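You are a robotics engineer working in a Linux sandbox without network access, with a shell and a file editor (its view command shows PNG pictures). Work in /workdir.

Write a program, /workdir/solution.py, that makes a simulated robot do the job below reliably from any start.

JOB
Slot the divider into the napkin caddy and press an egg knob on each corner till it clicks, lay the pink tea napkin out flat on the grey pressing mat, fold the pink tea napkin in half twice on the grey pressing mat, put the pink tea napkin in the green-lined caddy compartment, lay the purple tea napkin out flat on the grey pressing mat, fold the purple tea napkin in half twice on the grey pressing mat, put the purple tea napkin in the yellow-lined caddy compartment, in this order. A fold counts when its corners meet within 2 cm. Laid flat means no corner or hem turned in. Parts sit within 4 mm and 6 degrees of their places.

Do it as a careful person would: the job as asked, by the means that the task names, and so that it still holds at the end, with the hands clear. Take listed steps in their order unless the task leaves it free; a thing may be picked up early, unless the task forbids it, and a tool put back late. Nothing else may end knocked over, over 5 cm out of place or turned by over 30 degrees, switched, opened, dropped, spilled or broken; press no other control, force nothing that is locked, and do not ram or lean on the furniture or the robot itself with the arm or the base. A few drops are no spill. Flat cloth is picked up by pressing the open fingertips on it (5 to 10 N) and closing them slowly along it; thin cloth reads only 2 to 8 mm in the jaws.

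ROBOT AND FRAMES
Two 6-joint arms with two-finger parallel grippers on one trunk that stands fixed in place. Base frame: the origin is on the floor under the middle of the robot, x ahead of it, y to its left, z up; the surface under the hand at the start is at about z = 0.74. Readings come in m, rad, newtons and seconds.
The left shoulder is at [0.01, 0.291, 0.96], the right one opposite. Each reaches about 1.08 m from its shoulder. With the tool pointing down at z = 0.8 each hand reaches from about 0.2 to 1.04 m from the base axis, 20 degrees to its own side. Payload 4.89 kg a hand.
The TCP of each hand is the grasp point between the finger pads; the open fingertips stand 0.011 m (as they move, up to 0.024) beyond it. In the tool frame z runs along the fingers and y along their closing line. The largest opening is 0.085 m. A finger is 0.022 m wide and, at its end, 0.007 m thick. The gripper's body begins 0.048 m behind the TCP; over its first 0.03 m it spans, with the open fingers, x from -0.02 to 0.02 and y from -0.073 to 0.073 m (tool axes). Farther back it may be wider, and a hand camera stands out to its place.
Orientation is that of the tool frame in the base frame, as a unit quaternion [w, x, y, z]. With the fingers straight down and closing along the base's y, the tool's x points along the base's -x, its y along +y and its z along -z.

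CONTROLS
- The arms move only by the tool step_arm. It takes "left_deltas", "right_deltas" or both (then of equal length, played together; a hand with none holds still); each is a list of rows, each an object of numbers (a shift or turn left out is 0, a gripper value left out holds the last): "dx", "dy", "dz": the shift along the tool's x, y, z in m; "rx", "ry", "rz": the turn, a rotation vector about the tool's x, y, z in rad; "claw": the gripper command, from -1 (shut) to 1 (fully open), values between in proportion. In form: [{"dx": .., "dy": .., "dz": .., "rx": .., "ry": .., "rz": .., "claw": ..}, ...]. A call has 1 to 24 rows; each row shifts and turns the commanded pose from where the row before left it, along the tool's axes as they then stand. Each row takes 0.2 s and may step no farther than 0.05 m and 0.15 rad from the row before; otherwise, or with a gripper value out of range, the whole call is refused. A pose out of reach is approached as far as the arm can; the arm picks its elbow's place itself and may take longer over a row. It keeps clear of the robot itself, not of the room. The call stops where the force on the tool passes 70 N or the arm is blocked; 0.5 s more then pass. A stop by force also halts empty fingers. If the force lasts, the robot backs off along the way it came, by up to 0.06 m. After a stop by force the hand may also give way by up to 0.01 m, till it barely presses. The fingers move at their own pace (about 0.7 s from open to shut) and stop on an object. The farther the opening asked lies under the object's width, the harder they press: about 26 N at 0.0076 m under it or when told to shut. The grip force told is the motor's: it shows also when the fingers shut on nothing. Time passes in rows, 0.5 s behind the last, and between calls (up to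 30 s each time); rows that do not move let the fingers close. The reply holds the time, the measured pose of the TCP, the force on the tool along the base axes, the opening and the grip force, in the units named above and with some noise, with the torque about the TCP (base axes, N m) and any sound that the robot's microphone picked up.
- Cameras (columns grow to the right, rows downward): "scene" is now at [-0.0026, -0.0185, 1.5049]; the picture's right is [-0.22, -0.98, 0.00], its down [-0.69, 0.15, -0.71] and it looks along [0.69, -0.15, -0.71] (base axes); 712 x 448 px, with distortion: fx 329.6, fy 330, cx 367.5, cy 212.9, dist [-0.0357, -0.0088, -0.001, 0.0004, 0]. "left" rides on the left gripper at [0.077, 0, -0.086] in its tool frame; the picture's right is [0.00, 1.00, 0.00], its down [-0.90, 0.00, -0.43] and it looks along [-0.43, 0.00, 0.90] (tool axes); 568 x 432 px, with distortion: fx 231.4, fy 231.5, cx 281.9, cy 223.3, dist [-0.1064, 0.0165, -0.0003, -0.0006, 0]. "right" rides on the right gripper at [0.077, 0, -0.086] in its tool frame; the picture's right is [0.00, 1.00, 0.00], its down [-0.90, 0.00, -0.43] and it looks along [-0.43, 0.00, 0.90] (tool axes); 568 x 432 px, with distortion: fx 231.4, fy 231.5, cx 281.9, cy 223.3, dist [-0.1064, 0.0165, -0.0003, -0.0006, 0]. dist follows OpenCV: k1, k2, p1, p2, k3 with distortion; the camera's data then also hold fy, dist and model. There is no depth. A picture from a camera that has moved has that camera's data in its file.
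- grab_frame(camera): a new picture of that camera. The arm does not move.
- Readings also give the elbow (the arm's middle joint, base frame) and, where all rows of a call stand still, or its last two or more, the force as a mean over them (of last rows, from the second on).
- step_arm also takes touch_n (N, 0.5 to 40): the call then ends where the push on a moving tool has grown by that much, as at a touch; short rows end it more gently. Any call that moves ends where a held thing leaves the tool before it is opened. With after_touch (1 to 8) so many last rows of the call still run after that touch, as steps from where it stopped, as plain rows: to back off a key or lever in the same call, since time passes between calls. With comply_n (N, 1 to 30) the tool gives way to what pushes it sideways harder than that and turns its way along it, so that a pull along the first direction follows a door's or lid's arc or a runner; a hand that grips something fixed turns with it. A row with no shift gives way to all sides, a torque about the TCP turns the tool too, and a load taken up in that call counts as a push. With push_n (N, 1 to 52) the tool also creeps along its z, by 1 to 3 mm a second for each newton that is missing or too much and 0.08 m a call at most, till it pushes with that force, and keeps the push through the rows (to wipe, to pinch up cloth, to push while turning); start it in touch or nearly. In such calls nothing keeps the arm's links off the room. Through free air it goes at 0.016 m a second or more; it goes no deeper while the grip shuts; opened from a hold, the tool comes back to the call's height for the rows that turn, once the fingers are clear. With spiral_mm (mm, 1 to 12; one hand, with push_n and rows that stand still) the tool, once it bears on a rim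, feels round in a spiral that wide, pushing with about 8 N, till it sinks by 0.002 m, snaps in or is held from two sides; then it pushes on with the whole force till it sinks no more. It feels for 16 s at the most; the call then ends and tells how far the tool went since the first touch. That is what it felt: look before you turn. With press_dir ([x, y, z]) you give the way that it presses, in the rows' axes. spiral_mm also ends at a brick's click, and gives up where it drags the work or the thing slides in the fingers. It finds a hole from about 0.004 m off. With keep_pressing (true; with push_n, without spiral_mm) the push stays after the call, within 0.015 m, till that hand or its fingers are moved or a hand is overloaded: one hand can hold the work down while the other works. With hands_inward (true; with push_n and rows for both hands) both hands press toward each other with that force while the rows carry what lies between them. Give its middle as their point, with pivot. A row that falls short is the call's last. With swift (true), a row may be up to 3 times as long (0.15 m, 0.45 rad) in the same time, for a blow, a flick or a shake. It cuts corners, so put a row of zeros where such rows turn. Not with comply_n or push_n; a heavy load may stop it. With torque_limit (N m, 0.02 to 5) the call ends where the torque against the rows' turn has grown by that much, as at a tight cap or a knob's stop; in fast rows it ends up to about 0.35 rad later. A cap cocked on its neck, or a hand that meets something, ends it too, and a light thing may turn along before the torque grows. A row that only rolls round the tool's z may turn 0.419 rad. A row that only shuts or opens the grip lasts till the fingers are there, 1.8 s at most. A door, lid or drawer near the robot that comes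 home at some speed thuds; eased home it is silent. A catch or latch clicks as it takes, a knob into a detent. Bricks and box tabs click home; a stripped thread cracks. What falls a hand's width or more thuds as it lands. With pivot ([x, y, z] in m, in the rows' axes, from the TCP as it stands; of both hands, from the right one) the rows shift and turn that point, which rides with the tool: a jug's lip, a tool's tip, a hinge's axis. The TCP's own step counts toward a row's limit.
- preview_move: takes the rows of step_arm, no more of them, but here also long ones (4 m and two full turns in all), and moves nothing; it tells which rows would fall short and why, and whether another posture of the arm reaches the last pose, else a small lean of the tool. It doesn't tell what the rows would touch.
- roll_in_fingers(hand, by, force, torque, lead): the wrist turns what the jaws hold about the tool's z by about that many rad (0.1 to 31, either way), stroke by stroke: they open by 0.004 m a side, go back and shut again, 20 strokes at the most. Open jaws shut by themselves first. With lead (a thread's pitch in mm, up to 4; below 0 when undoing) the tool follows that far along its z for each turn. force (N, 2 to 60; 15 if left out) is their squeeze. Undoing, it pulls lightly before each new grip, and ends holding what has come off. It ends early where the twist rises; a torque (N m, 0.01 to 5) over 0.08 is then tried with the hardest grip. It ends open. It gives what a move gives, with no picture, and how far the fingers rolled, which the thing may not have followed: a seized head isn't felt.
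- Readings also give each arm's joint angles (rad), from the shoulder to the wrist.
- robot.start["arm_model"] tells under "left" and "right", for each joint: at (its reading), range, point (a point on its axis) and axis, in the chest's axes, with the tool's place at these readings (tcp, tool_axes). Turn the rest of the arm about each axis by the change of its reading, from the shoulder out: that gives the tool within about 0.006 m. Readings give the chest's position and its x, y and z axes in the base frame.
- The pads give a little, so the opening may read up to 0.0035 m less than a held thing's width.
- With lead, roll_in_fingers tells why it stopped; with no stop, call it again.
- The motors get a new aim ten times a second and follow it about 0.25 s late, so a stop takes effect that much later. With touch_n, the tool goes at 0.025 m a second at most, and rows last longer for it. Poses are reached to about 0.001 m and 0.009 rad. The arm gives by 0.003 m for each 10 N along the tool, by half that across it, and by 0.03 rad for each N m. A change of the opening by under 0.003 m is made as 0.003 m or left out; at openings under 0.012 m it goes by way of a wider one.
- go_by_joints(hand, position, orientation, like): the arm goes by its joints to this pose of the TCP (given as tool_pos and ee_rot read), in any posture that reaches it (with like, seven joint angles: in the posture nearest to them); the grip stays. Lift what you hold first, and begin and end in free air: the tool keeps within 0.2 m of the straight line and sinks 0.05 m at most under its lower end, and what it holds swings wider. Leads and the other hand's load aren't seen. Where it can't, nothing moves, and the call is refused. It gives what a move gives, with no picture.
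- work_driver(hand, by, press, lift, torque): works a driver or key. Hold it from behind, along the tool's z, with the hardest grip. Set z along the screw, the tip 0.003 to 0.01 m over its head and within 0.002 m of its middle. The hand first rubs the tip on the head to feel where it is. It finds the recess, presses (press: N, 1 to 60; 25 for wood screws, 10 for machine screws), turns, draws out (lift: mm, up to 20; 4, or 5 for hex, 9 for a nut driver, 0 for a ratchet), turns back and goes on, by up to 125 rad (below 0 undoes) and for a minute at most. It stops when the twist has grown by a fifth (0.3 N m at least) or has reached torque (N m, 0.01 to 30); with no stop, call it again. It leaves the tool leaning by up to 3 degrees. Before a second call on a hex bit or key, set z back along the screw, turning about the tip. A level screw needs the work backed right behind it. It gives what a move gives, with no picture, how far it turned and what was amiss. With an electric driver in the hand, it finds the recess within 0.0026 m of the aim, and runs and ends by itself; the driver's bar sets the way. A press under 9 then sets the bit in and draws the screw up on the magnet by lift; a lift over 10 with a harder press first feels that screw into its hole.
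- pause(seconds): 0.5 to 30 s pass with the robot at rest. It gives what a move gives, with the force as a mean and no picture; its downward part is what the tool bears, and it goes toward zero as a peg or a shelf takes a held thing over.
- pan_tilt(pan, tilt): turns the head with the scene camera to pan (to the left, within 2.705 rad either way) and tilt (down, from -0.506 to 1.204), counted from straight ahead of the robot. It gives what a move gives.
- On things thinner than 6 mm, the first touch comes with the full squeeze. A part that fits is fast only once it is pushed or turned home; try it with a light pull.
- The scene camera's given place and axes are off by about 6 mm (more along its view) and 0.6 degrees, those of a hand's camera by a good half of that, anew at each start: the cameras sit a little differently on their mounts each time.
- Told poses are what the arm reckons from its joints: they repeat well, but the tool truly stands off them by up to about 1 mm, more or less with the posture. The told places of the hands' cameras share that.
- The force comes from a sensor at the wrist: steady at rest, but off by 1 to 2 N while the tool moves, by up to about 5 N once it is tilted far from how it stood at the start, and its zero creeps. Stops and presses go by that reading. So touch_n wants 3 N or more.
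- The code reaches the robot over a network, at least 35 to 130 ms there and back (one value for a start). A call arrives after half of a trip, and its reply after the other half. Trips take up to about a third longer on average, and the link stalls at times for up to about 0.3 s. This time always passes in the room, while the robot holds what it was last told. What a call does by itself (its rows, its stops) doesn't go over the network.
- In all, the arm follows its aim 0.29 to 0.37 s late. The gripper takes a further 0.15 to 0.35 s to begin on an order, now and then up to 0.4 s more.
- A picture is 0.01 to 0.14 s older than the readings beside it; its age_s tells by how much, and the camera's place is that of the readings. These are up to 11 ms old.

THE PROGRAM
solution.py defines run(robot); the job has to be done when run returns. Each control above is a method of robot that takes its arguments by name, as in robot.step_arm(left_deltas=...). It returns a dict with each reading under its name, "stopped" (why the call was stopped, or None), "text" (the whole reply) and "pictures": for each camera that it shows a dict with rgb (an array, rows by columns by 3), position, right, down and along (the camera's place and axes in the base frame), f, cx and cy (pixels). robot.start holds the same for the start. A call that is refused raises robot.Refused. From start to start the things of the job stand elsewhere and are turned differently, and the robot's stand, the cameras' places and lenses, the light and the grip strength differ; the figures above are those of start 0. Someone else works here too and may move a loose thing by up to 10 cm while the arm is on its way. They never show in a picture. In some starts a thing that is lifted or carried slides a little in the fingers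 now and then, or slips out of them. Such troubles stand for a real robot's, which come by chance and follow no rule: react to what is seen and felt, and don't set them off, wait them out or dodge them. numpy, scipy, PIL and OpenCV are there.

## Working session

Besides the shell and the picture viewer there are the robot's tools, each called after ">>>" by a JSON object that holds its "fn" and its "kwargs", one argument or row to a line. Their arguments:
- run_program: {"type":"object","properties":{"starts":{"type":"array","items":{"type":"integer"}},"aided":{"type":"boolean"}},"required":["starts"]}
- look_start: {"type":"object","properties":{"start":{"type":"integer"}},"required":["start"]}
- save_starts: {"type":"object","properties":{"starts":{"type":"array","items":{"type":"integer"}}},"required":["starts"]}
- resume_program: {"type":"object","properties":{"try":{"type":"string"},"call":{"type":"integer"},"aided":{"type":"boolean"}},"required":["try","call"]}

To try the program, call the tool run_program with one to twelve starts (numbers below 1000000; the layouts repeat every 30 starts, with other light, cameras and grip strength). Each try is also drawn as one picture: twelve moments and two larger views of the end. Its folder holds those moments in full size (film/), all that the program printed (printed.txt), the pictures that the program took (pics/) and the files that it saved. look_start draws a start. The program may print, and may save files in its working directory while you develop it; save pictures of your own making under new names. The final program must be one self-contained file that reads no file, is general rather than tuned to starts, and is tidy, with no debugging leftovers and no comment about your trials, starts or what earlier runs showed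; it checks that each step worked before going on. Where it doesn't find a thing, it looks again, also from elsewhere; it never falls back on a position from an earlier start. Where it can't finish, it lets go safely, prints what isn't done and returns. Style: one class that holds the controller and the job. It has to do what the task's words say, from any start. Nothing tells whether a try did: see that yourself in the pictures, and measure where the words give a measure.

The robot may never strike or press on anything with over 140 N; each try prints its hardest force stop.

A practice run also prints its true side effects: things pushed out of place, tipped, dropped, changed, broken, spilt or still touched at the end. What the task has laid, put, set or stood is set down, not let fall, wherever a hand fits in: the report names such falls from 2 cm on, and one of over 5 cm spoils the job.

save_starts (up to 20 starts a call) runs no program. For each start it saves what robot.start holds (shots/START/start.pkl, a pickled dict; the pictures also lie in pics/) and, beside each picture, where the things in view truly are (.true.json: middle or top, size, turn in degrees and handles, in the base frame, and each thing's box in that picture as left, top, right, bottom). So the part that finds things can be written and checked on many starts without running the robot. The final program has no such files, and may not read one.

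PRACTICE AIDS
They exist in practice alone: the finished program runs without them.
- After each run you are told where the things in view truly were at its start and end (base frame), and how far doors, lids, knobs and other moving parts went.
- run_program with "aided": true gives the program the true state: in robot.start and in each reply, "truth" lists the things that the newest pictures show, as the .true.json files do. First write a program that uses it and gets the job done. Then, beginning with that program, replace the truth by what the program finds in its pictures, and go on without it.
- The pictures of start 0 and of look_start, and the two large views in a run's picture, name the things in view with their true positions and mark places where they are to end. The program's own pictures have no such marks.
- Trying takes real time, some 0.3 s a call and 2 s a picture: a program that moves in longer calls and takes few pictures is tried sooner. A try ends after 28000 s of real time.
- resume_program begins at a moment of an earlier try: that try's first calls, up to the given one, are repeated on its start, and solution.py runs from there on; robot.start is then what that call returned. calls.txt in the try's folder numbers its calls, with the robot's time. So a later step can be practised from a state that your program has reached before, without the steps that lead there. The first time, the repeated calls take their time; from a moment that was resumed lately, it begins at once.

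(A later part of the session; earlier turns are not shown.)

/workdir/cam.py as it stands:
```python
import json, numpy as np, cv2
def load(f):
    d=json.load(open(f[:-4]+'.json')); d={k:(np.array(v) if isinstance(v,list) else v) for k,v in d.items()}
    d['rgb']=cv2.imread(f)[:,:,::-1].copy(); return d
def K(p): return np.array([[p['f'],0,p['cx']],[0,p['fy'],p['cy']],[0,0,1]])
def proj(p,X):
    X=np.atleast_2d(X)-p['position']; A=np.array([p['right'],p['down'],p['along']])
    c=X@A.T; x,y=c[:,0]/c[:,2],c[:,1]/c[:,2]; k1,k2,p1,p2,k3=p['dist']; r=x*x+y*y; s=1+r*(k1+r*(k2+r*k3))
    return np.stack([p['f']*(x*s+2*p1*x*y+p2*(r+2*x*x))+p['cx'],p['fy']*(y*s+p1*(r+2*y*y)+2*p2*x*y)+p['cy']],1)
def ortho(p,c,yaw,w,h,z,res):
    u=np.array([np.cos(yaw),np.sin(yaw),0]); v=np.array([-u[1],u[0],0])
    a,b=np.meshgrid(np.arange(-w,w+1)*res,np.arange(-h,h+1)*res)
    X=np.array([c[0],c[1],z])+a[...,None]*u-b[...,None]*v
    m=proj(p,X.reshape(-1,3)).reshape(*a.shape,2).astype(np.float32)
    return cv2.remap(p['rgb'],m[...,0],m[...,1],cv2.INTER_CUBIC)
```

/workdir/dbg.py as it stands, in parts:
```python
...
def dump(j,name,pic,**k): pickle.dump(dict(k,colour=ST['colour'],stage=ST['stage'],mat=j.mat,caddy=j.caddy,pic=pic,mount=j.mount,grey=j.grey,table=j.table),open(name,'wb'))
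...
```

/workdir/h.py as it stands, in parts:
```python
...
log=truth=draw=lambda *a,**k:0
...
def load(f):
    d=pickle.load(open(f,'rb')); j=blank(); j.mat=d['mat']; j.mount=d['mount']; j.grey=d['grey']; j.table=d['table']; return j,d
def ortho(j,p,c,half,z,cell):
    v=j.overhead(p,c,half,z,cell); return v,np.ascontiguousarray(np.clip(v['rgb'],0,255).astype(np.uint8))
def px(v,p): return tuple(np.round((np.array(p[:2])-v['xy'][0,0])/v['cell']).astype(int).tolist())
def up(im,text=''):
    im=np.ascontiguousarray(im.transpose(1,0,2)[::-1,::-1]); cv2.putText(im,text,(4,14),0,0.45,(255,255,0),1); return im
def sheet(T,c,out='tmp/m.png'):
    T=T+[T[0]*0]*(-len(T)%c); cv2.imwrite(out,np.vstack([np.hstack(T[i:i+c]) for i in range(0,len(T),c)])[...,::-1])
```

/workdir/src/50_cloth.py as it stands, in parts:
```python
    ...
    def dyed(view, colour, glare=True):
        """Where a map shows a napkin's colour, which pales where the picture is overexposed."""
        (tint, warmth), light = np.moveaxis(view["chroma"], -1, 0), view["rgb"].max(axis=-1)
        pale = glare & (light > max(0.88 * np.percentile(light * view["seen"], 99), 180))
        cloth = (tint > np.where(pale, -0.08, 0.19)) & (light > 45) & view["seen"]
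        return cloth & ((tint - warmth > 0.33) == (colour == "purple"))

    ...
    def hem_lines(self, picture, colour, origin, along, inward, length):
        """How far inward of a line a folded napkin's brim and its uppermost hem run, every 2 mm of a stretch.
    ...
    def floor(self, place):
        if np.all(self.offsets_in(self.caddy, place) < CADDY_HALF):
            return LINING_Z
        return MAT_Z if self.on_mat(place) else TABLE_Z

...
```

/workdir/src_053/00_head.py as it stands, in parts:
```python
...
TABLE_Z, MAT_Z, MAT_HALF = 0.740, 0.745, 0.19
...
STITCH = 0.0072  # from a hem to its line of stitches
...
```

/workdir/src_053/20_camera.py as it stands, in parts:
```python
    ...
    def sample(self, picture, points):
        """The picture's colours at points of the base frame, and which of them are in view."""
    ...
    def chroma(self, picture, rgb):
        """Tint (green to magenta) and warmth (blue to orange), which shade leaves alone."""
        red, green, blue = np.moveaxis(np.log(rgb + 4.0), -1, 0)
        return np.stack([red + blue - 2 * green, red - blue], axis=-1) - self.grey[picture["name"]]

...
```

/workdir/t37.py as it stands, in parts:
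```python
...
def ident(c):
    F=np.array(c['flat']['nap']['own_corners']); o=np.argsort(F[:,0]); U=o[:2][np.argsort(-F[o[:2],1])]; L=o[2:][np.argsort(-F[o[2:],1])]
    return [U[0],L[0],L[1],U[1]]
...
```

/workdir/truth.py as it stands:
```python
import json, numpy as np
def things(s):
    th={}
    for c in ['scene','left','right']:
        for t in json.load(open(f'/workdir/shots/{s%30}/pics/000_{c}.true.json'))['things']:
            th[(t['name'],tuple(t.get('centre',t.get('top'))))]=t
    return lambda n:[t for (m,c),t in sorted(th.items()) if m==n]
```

```bash
cd /workdir && cat > t41.py <<'E'
from h import *
import re
def calls(d):
    """yield (pkl number, corner, along, inward, logged value, stage)"""
    n=0
    for l in open(d+'/log.txt'):
        w=l.split()
        if not w: continue
        if w[0]=='PEEK': n=int(w[1]); st=w[2]; k=0
        if w[0]=='LEDGE':
            v,a=re.findall(r'\[[^\]]*\]',l); a=np.array(eval(a))
            yield (n-1+k%2 if st=='square' else n),a[:2],a[2:4],a[4:],eval(v),st,k; k+=1
def show(d,n):
    j,D=load(d+'/c%02d.pkl'%n); j.caddy=D['caddy']; v,im=ortho(j,D['pic'],D['place'][:2],.08,MAT_Z+.002,.0004)
    g=im.astype(np.float32); m=cv2.GaussianBlur(g,(0,0),8); im=np.ascontiguousarray(np.clip(m+2.5*(g-m),0,255).astype(np.uint8))
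    for k,c,al,inw,val,st,_ in calls(d):
        if k==n:
            b,h=j.hem_lines(D['pic'],D['colour'],c+.025*al,al,inw,.09)
            for i in range(0,len(b),3):
                if not np.isnan(h[i]): cv2.circle(im,px(v,c+(.025+.002*i)*al+h[i]*inw),1,(255,255,0),-1)
    for c in D['nap']['own_corners']:
        p=np.array(c); e=D['pic']['position']; p=e+(p-e)*(MAT_Z+.002-e[2])/(p[2]-e[2]); cv2.circle(im,px(v,p),4,(0,255,0),1)
    return up(im,'%s/%d'%(d[-2:],n))
if __name__=='__main__':
    sheet([show('runs/%s_start%s'%(sys.argv[1],f.split('/')[0]),int(f.split('/')[1])) for f in sys.argv[2:]],4)
E
python3 t41.py 054 66/12 66/13 70/12 70/13 70/14 70/20 70/27 70/47 76/15 74/47 75/65 70/77
```

```text
(no output)
```

View /workdir/tmp/m.png

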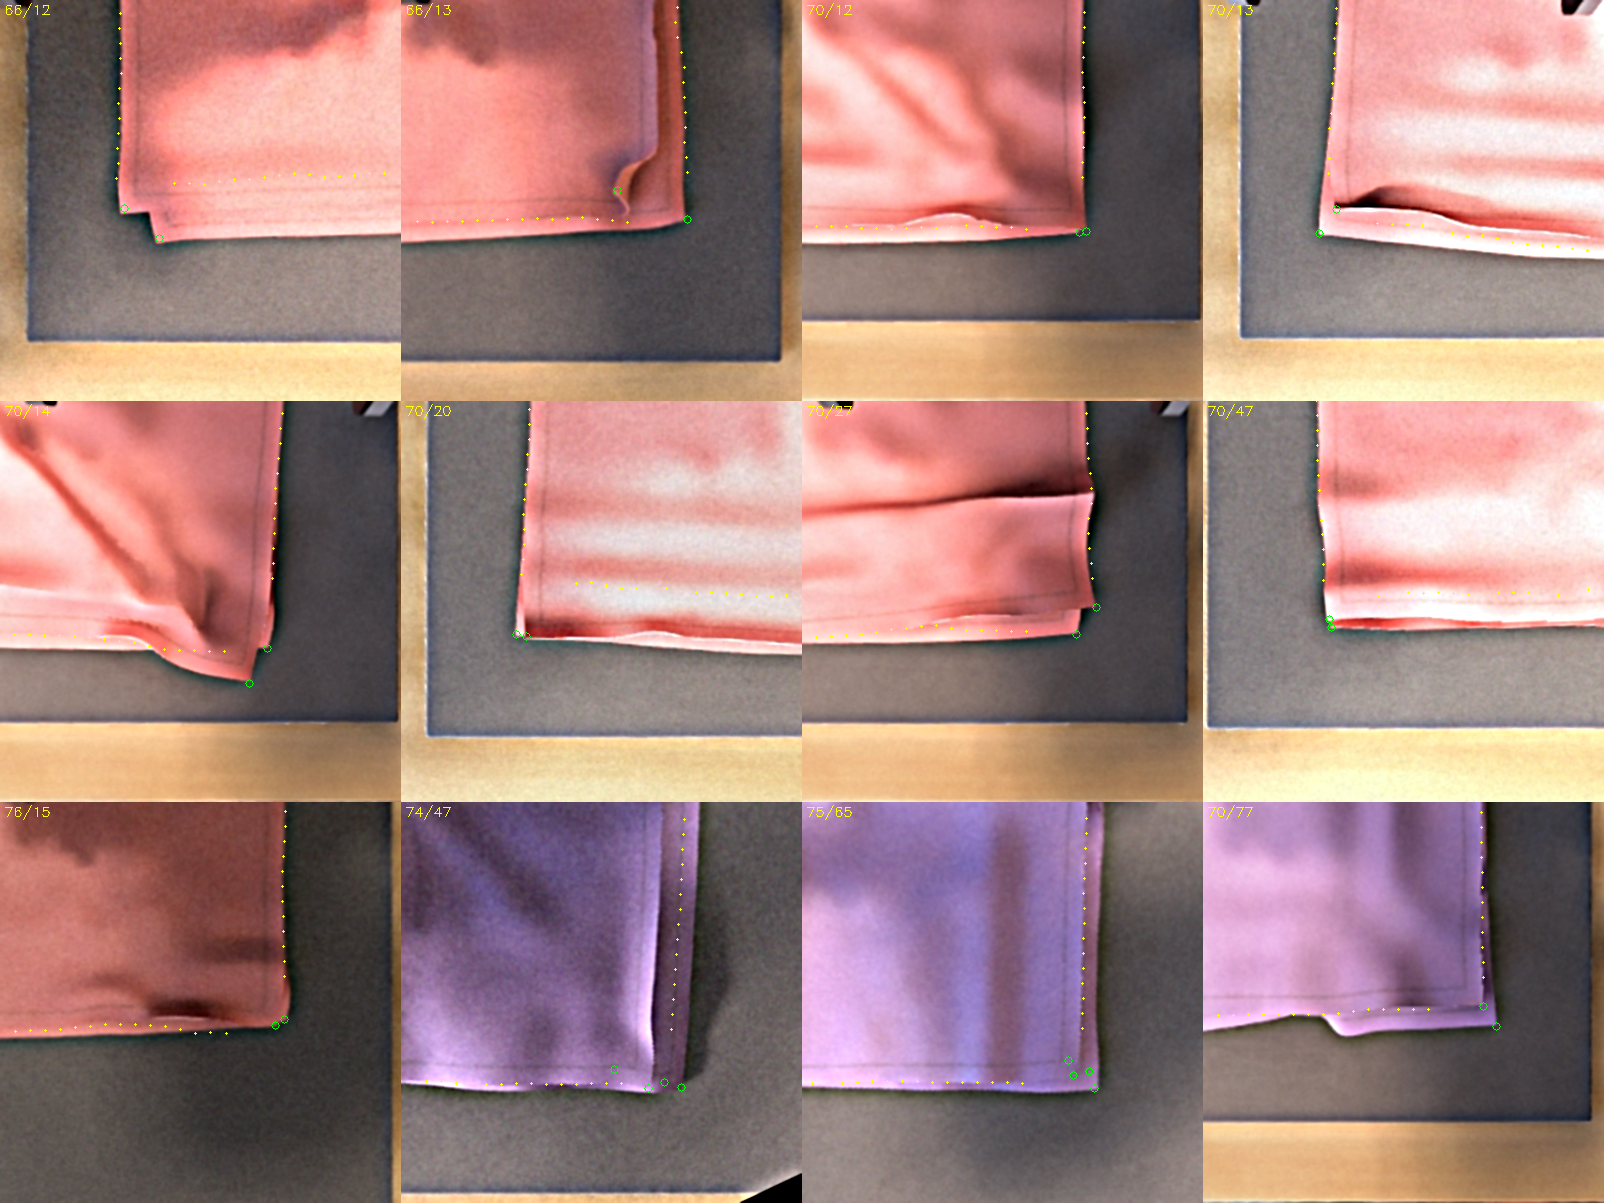

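```bash
cd /workdir && cat > t42.py <<'E'
from t41 import *
from t37 import ident
S=[]
for run in sys.argv[1:]:
  for d in sorted(glob.glob('runs/%s_start*'%run)):
    flats=[int(l.split()[1]) for l in open(d+'/log.txt') if l.startswith('SEE') and l.split()[3]=='flat']
    for n,c,al,inw,val,st,k in calls(d):
        j,D=load(d+'/c%02d.pkl'%n); j.caddy=D['caddy']
        if not D['nap']: continue
        F=pickle.load(open(d+'/d%02d.pkl'%max(f for f in flats if f<n),'rb')); X=np.array(D['nap']['own_corners'])[ident(dict(flat=F))]
        e=D['pic']['position']; z=j.floor(c)+.002; X=(e+(X-e)*((z-e[2])/(X[:,2]-e[2]))[:,None])[:,:2]
        if st=='square': X=X[[0,1]] if k%2==0 else X[[3,2]]
        if np.linalg.norm(X-c,axis=1).max()>.06: continue
        t=X[0]@inw-(X@inw).min()
        runs,offsets=np.arange(0.0,.09,0.0005),np.arange(-0.025,0.055,0.0005); points=c+.025*al+runs[:,None,None]*al+offsets[:,None]*inw
        rgb,seen=j.sample(D['pic'],np.insert(points,2,z,axis=-1)); rgb=cv2.GaussianBlur(rgb,(0,0),0.6,sigmaY=4.0)[::4]
        cloth=j.dyed(dict(rgb=rgb,chroma=j.chroma(D['pic'],rgb),seen=seen[::4]),D['colour'])
        S.append(dict(id='%s/%s/%d'%(run,d[-2:],n),st=st,rgb=rgb,cloth=cloth,t=t,old=val[0]/1000))
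pickle.dump(S,open('tmp/strips.pkl','wb')); print(len(S))
for st in ('square','fold2','stow'):
    e=np.array([s['old']-s['t'] for s in S if s['st']==st])*1000; print(st,len(e),'nan',(e>500).sum(),'false',((e>8)&(e<500)).sum(),'missed',(e<-8).sum(),np.median(e),np.median(abs(e)))
E
python3 t42.py 053 054
```

```text
1004
square 748 nan 1 false 13 missed 22 -0.2588890107701543 1.3624977888699346
fold2 114 nan 3 false 4 missed 10 -0.9999999999999931 2.1569261721135455
stow 142 nan 6 false 28 missed 11 0.0 5.41106386533337
```

```bash
cd /workdir && cat > t43.py <<'E'
import pickle,numpy as np,cv2,sys,itertools
S=pickle.load(open('tmp/strips.pkl','rb')); offsets=np.arange(-0.025,0.055,0.0005); STITCH=.0072
def best_path(gain,pen):
    totals=[gain[0]]
    for row in gain[1:]:
        p=np.empty(len(row)+2); p[0]=p[-1]=-1e3; p[1:-1]=totals[-1]-pen
        totals.append(row+np.maximum(np.maximum(p[:-2],totals[-1]),p[2:]))
    path=[int(totals[-1].argmax())]
    for total in totals[-2::-1]:
        first=max(path[-1]-1,0); path.append(first+int(total[first:path[-1]+2].argmax()))
    return np.array(path[::-1]),totals[-1].max()/len(gain)
def trace(s,pct=50,k=2.5,floor=.004,thr=.42,pen=.1,edge=None,ethr=.5,local=0,full=False):
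    rgb,cloth=s['rgb'],s['cloth']; brim=np.argmax(cloth&np.roll(cloth,-4,axis=1),axis=1)
    light=np.log(rgb.sum(-1)+12); near,far=(np.array([np.roll(light,q,axis=1),np.roll(light,-q,axis=1)])-light for q in (3,6))
    sharp=(4*near.mean(0)-far.mean(0))/3
    grain=np.percentile(np.abs(sharp[cloth]),pct) if cloth.any() else 1.
    gain=np.clip(np.minimum(near.min(0),sharp)/max(k*grain,floor),0,1)*cloth; gain[:,-6:]=0
    hem,outer=np.full(len(gain),np.nan),brim+3; cols=np.arange(len(offsets))
    while True:
        path,st=best_path(np.where(cols>outer[:,None]+4,gain,0.),pen)
        if st<thr: break
        outer=np.maximum(path,outer); hem=offsets[outer]-STITCH
    if edge:
        step=np.abs(2*(near[0]-near[1])-(far[0]-far[1])); g=np.clip(step/edge,0,1)**2*cloth; g[:,-6:]=0
        g=np.where((np.abs(near[0]-near[1])>np.abs(far[0]-far[1])/2),g,0)
        lo=np.maximum(brim+8,np.nan_to_num((hem-offsets[0])/.0005)+6)
        path,st=best_path(np.where(cols>lo[:,None],g,0.),pen)
        if st>ethr: hem=offsets[path]
    return (offsets[brim],hem) if full else np.median((hem-offsets[brim])[:15])
def score(**k):
    r=np.array([trace(s,**k) for s in S]); e=1000*(r-[s['t'] for s in S]); out=''
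    for st in ('square','fold2','stow'):
        x=e[[s['st']==st for s in S]]; out+=' | %s nan %d false %d miss %d mad %.1f'%(st,np.isnan(x).sum(),(x>7).sum(),(x<-7).sum(),np.nanmedian(abs(x)))
    return str(k)+out
def f(k): return score(**k)
if __name__=='__main__':
    from multiprocessing import Pool
    K=[{},dict(thr=.5),dict(thr=.58),dict(floor=.007),dict(floor=.010),dict(floor=.014),dict(pct=65,k=1.8),dict(pen=.2),dict(pen=.2,floor=.008),dict(k=3.2),dict(k=2,thr=.58,floor=.006),dict(k=1.6,thr=.64,floor=.005),
       dict(floor=.007,edge=.05),dict(floor=.007,edge=.08),dict(floor=.007,edge=.12)]
    with Pool(4) as p: print('\n'.join(p.map(f,K)))
E
nproc; time python3 t43.py
```

```text
2
{} | square nan 2 false 21 miss 29 mad 1.5 | fold2 nan 3 false 4 miss 12 mad 2.2 | stow nan 7 false 33 miss 13 mad 5.1
{'thr': 0.5} | square nan 13 false 12 miss 29 mad 1.4 | fold2 nan 4 false 1 miss 12 mad 2.0 | stow nan 11 false 28 miss 14 mad 5.0
{'thr': 0.58} | square nan 26 false 10 miss 31 mad 1.4 | fold2 nan 6 false 1 miss 13 mad 2.1 | stow nan 15 false 27 miss 16 mad 5.1
{'floor': 0.007} | square nan 2 false 20 miss 29 mad 1.5 | fold2 nan 3 false 4 miss 12 mad 2.2 | stow nan 7 false 33 miss 13 mad 5.1
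{'floor': 0.01} | square nan 2 false 18 miss 29 mad 1.4 | fold2 nan 4 false 3 miss 12 mad 2.1 | stow nan 7 false 32 miss 13 mad 5.1
{'floor': 0.014} | square nan 3 false 10 miss 30 mad 1.4 | fold2 nan 4 false 2 miss 13 mad 2.1 | stow nan 8 false 30 miss 14 mad 5.0
{'pct': 65, 'k': 1.8} | square nan 10 false 13 miss 30 mad 1.4 | fold2 nan 3 false 3 miss 12 mad 2.2 | stow nan 9 false 29 miss 13 mad 5.0
{'pen': 0.2} | square nan 6 false 17 miss 28 mad 1.4 | fold2 nan 3 false 2 miss 12 mad 2.0 | stow nan 10 false 30 miss 13 mad 5.0
{'pen': 0.2, 'floor': 0.008} | square nan 6 false 16 miss 28 mad 1.4 | fold2 nan 3 false 2 miss 12 mad 2.0 | stow nan 10 false 30 miss 13 mad 5.0
{'k': 3.2} | square nan 14 false 12 miss 31 mad 1.4 | fold2 nan 4 false 1 miss 12 mad 1.9 | stow nan 10 false 29 miss 14 mad 5.0
{'k': 2, 'thr': 0.58, 'floor': 0.006} | square nan 16 false 13 miss 29 mad 1.4 | fold2 nan 5 false 1 miss 13 mad 2.0 | stow nan 14 false 28 miss 14 mad 5.1
{'k': 1.6, 'thr': 0.64, 'floor': 0.005} | square nan 28 false 13 miss 30 mad 1.4 | fold2 nan 5 false 1 miss 13 mad 2.0 | stow nan 20 false 26 miss 13 mad 5.1
{'floor': 0.007, 'edge': 0.05} | square nan 0 false 391 miss 6 mad 7.3 | fold2 nan 0 false 40 miss 10 mad 6.4 | stow nan 1 false 78 miss 6 mad 8.4
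{'floor': 0.007, 'edge': 0.08} | square nan 2 false 341 miss 7 mad 6.7 | fold2 nan 3 false 45 miss 7 mad 6.5 | stow nan 2 false 69 miss 10 mad 8.2
{'floor': 0.007, 'edge': 0.12} | square nan 2 false 85 miss 20 mad 1.9 | fold2 nan 3 false 11 miss 9 mad 2.6 | stow nan 5 false 45 miss 12 mad 5.8
real	0m12.775s
user	0m24.111s
sys	0m0.218s
```

```bash
cd /workdir && cat > t44.py <<'E'
from t43 import *
k=eval(sys.argv[1]); sel=sys.argv[2]; T=[]
for s in S:
    if s['st']=='stow': continue
    b,h=trace(s,full=True,**k); e=1000*(np.median((h-b)[:15])-s['t'])
    if (sel=='miss' and e<-7) or (sel=='false' and (e>7 or np.isnan(e))):
        g=s['rgb'][:,30:140].astype(np.float32); m=g[s['cloth'][:,30:140]].mean(0) if s['cloth'][:,30:140].any() else g.mean((0,1)); im=np.clip((g-m)*2+m*150/m.mean(),0,255).astype(np.uint8)
        im=cv2.resize(im,(220,135),interpolation=cv2.INTER_CUBIC); X=lambda o:int((o-offsets[30])/.0005*2)
        for i in range(0,45,4):
            if not np.isnan(h[i]): cv2.circle(im,(X(h[i]),3*i),1,(255,255,0),-1)
        cv2.circle(im,(X(b[2]+s['t']),4),3,(0,255,0),-1); cv2.putText(im,s['id'][2:]+s['st'][0],(100,130),0,.45,(0,0,0),1); T.append(im)
T=T[:48]; T+=[T[0]*0]*(-len(T)%7); cv2.imwrite('tmp/m.png',np.vstack([np.hstack(T[i:i+7]) for i in range(0,len(T),7)])[...,::-1])
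E
python3 t44.py "dict(floor=.016)" miss; cp tmp/m.png tmp/m1.png; python3 t44.py "dict(floor=.016)" false; python3 -c "
import cv2,numpy as np
cv2.imwrite('tmp/m.png',np.vstack([cv2.imread('tmp/m1.png'),cv2.imread('tmp/m.png')]))"
```

```text
(no output)
```

View /workdir/tmp/m.png

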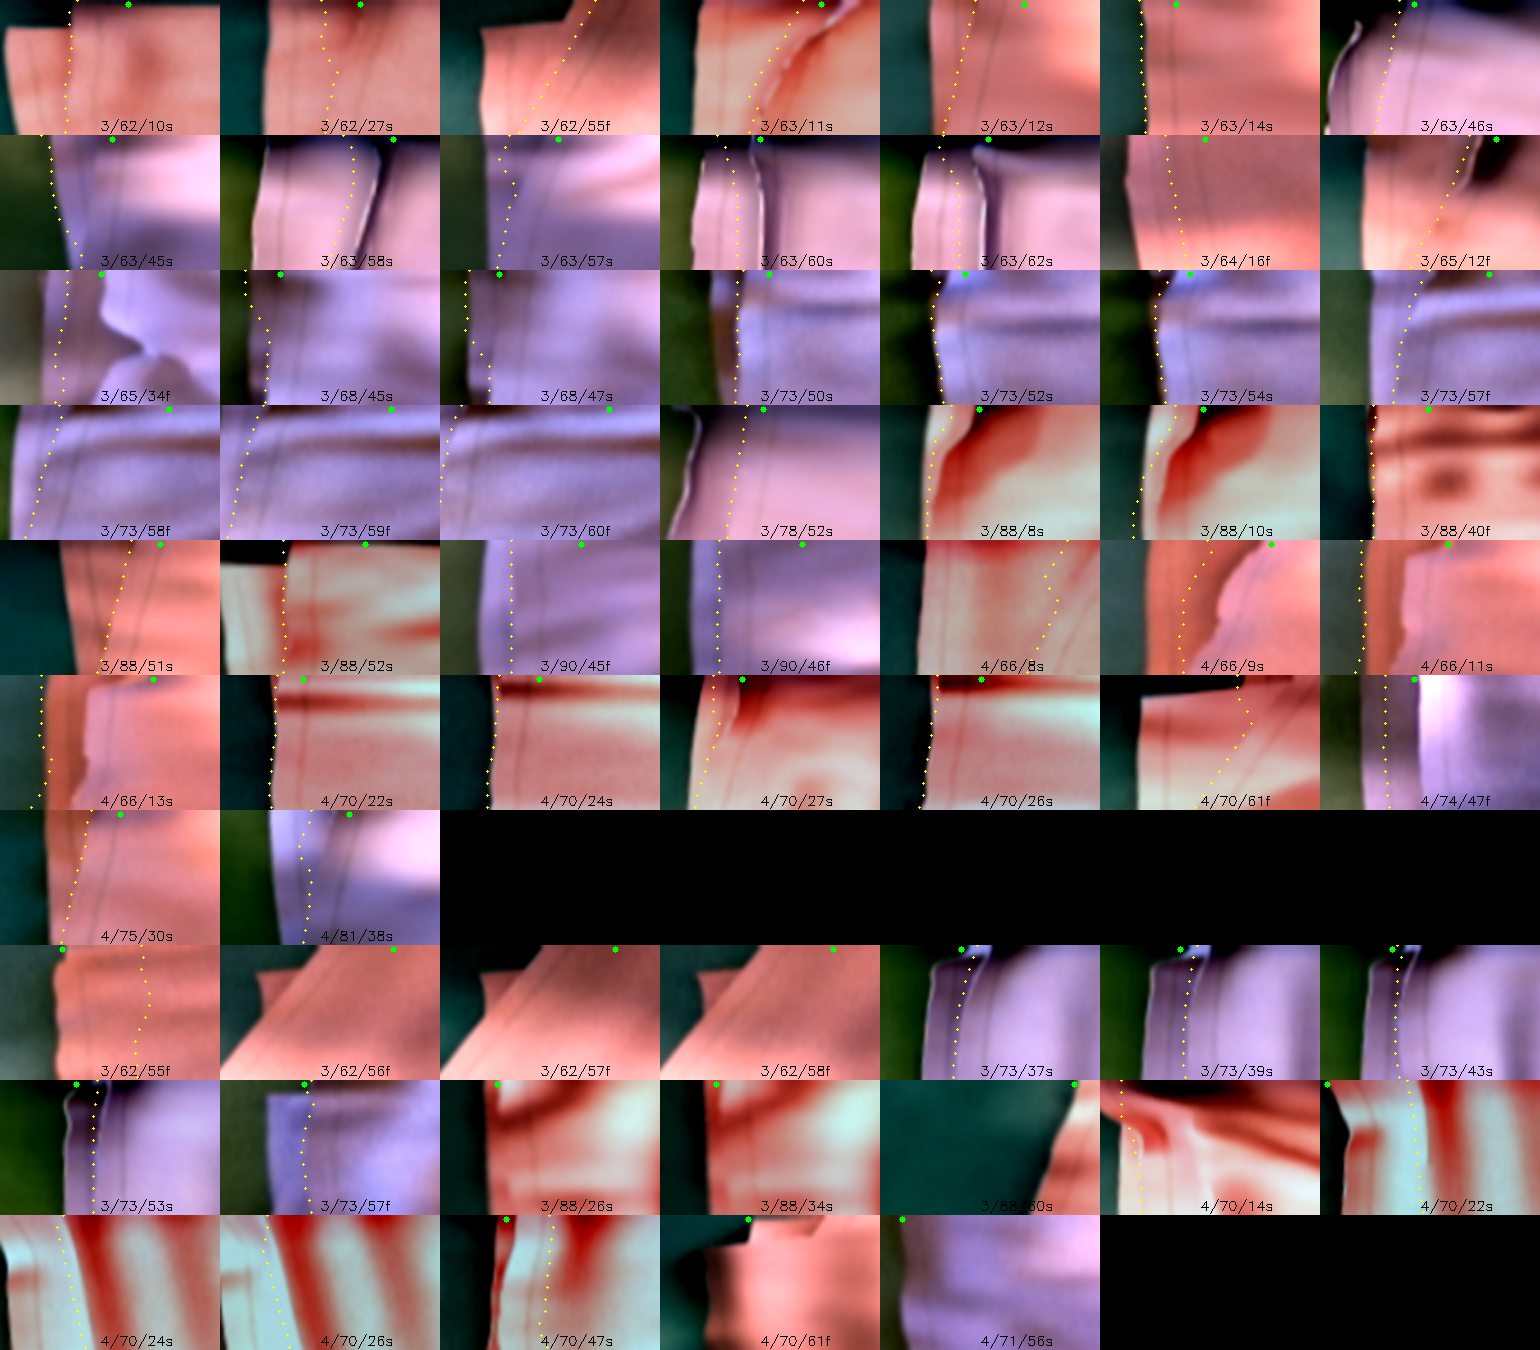

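```bash
cd /workdir && cat > t45.py <<'E'
from t43 import *
def g(k):
    H=[trace(s,full=True,**k) for s in S]; out=str(k)
    for name,fn in (('15',lambda d:np.median(d[:15])),('9',lambda d:np.median(d[:9])),('x.5',lambda d:np.median(d[:10])+.5*np.clip(np.median(d[:10])-np.median(d[15:30]),-.004,.02)),('x.8',lambda d:np.median(d[:10])+.8*np.clip(np.median(d[:10])-np.median(d[15:30]),-.002,.02))):
        e=1000*(np.array([fn(h-b) for b,h in H])-[s['t'] for s in S]); x=e[[s['st']!='stow' for s in S]]
        out+=' | %s n%d f%d m%d %.2f'%(name,np.isnan(x).sum(),(x>7).sum(),(x<-7).sum(),np.nanmean(np.minimum(abs(x),8)))
    return out
from multiprocessing import Pool
with Pool(2) as p: print('\n'.join(p.map(g,[dict(floor=.016),dict(floor=.022),dict(floor=.03),dict(floor=.03,thr=.35),dict(floor=.02,edge=.16),dict(floor=.02,edge=.22),dict(floor=.02,edge=.3),dict(floor=.02,edge=.22,ethr=.4),dict(floor=.02,edge=.16,ethr=.6)])))
E
python3 t45.py
```

```text
{'floor': 0.016} | 15 n8 f11 m44 2.27 | 9 n8 f16 m44 2.28 | x.5 n8 f15 m46 2.29 | x.8 n8 f18 m44 2.31
{'floor': 0.022} | 15 n25 f7 m45 2.29 | 9 n25 f8 m48 2.25 | x.5 n25 f8 m50 2.27 | x.8 n25 f10 m49 2.28
{'floor': 0.03} | 15 n44 f6 m51 2.32 | 9 n44 f5 m53 2.27 | x.5 n44 f5 m53 2.27 | x.8 n44 f7 m55 2.28
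{'floor': 0.03, 'thr': 0.35} | 15 n29 f6 m48 2.31 | 9 n29 f5 m51 2.25 | x.5 n29 f5 m54 2.26 | x.8 n29 f7 m54 2.28
{'floor': 0.02, 'edge': 0.16} | 15 n19 f14 m37 2.25 | 9 n19 f20 m37 2.25 | x.5 n19 f21 m42 2.28 | x.8 n19 f23 m40 2.31
{'floor': 0.02, 'edge': 0.22} | 15 n19 f12 m38 2.24 | 9 n19 f17 m38 2.24 | x.5 n19 f18 m42 2.28 | x.8 n19 f21 m40 2.32
{'floor': 0.02, 'edge': 0.3} | 15 n19 f10 m39 2.25 | 9 n19 f15 m39 2.25 | x.5 n19 f15 m42 2.28 | x.8 n19 f18 m40 2.29
{'floor': 0.02, 'edge': 0.22, 'ethr': 0.4} | 15 n19 f17 m36 2.25 | 9 n19 f21 m36 2.25 | x.5 n19 f23 m41 2.28 | x.8 n19 f25 m39 2.32
{'floor': 0.02, 'edge': 0.16, 'ethr': 0.6} | 15 n19 f12 m38 2.25 | 9 n19 f18 m38 2.25 | x.5 n19 f19 m42 2.29 | x.8 n19 f22 m40 2.32
```

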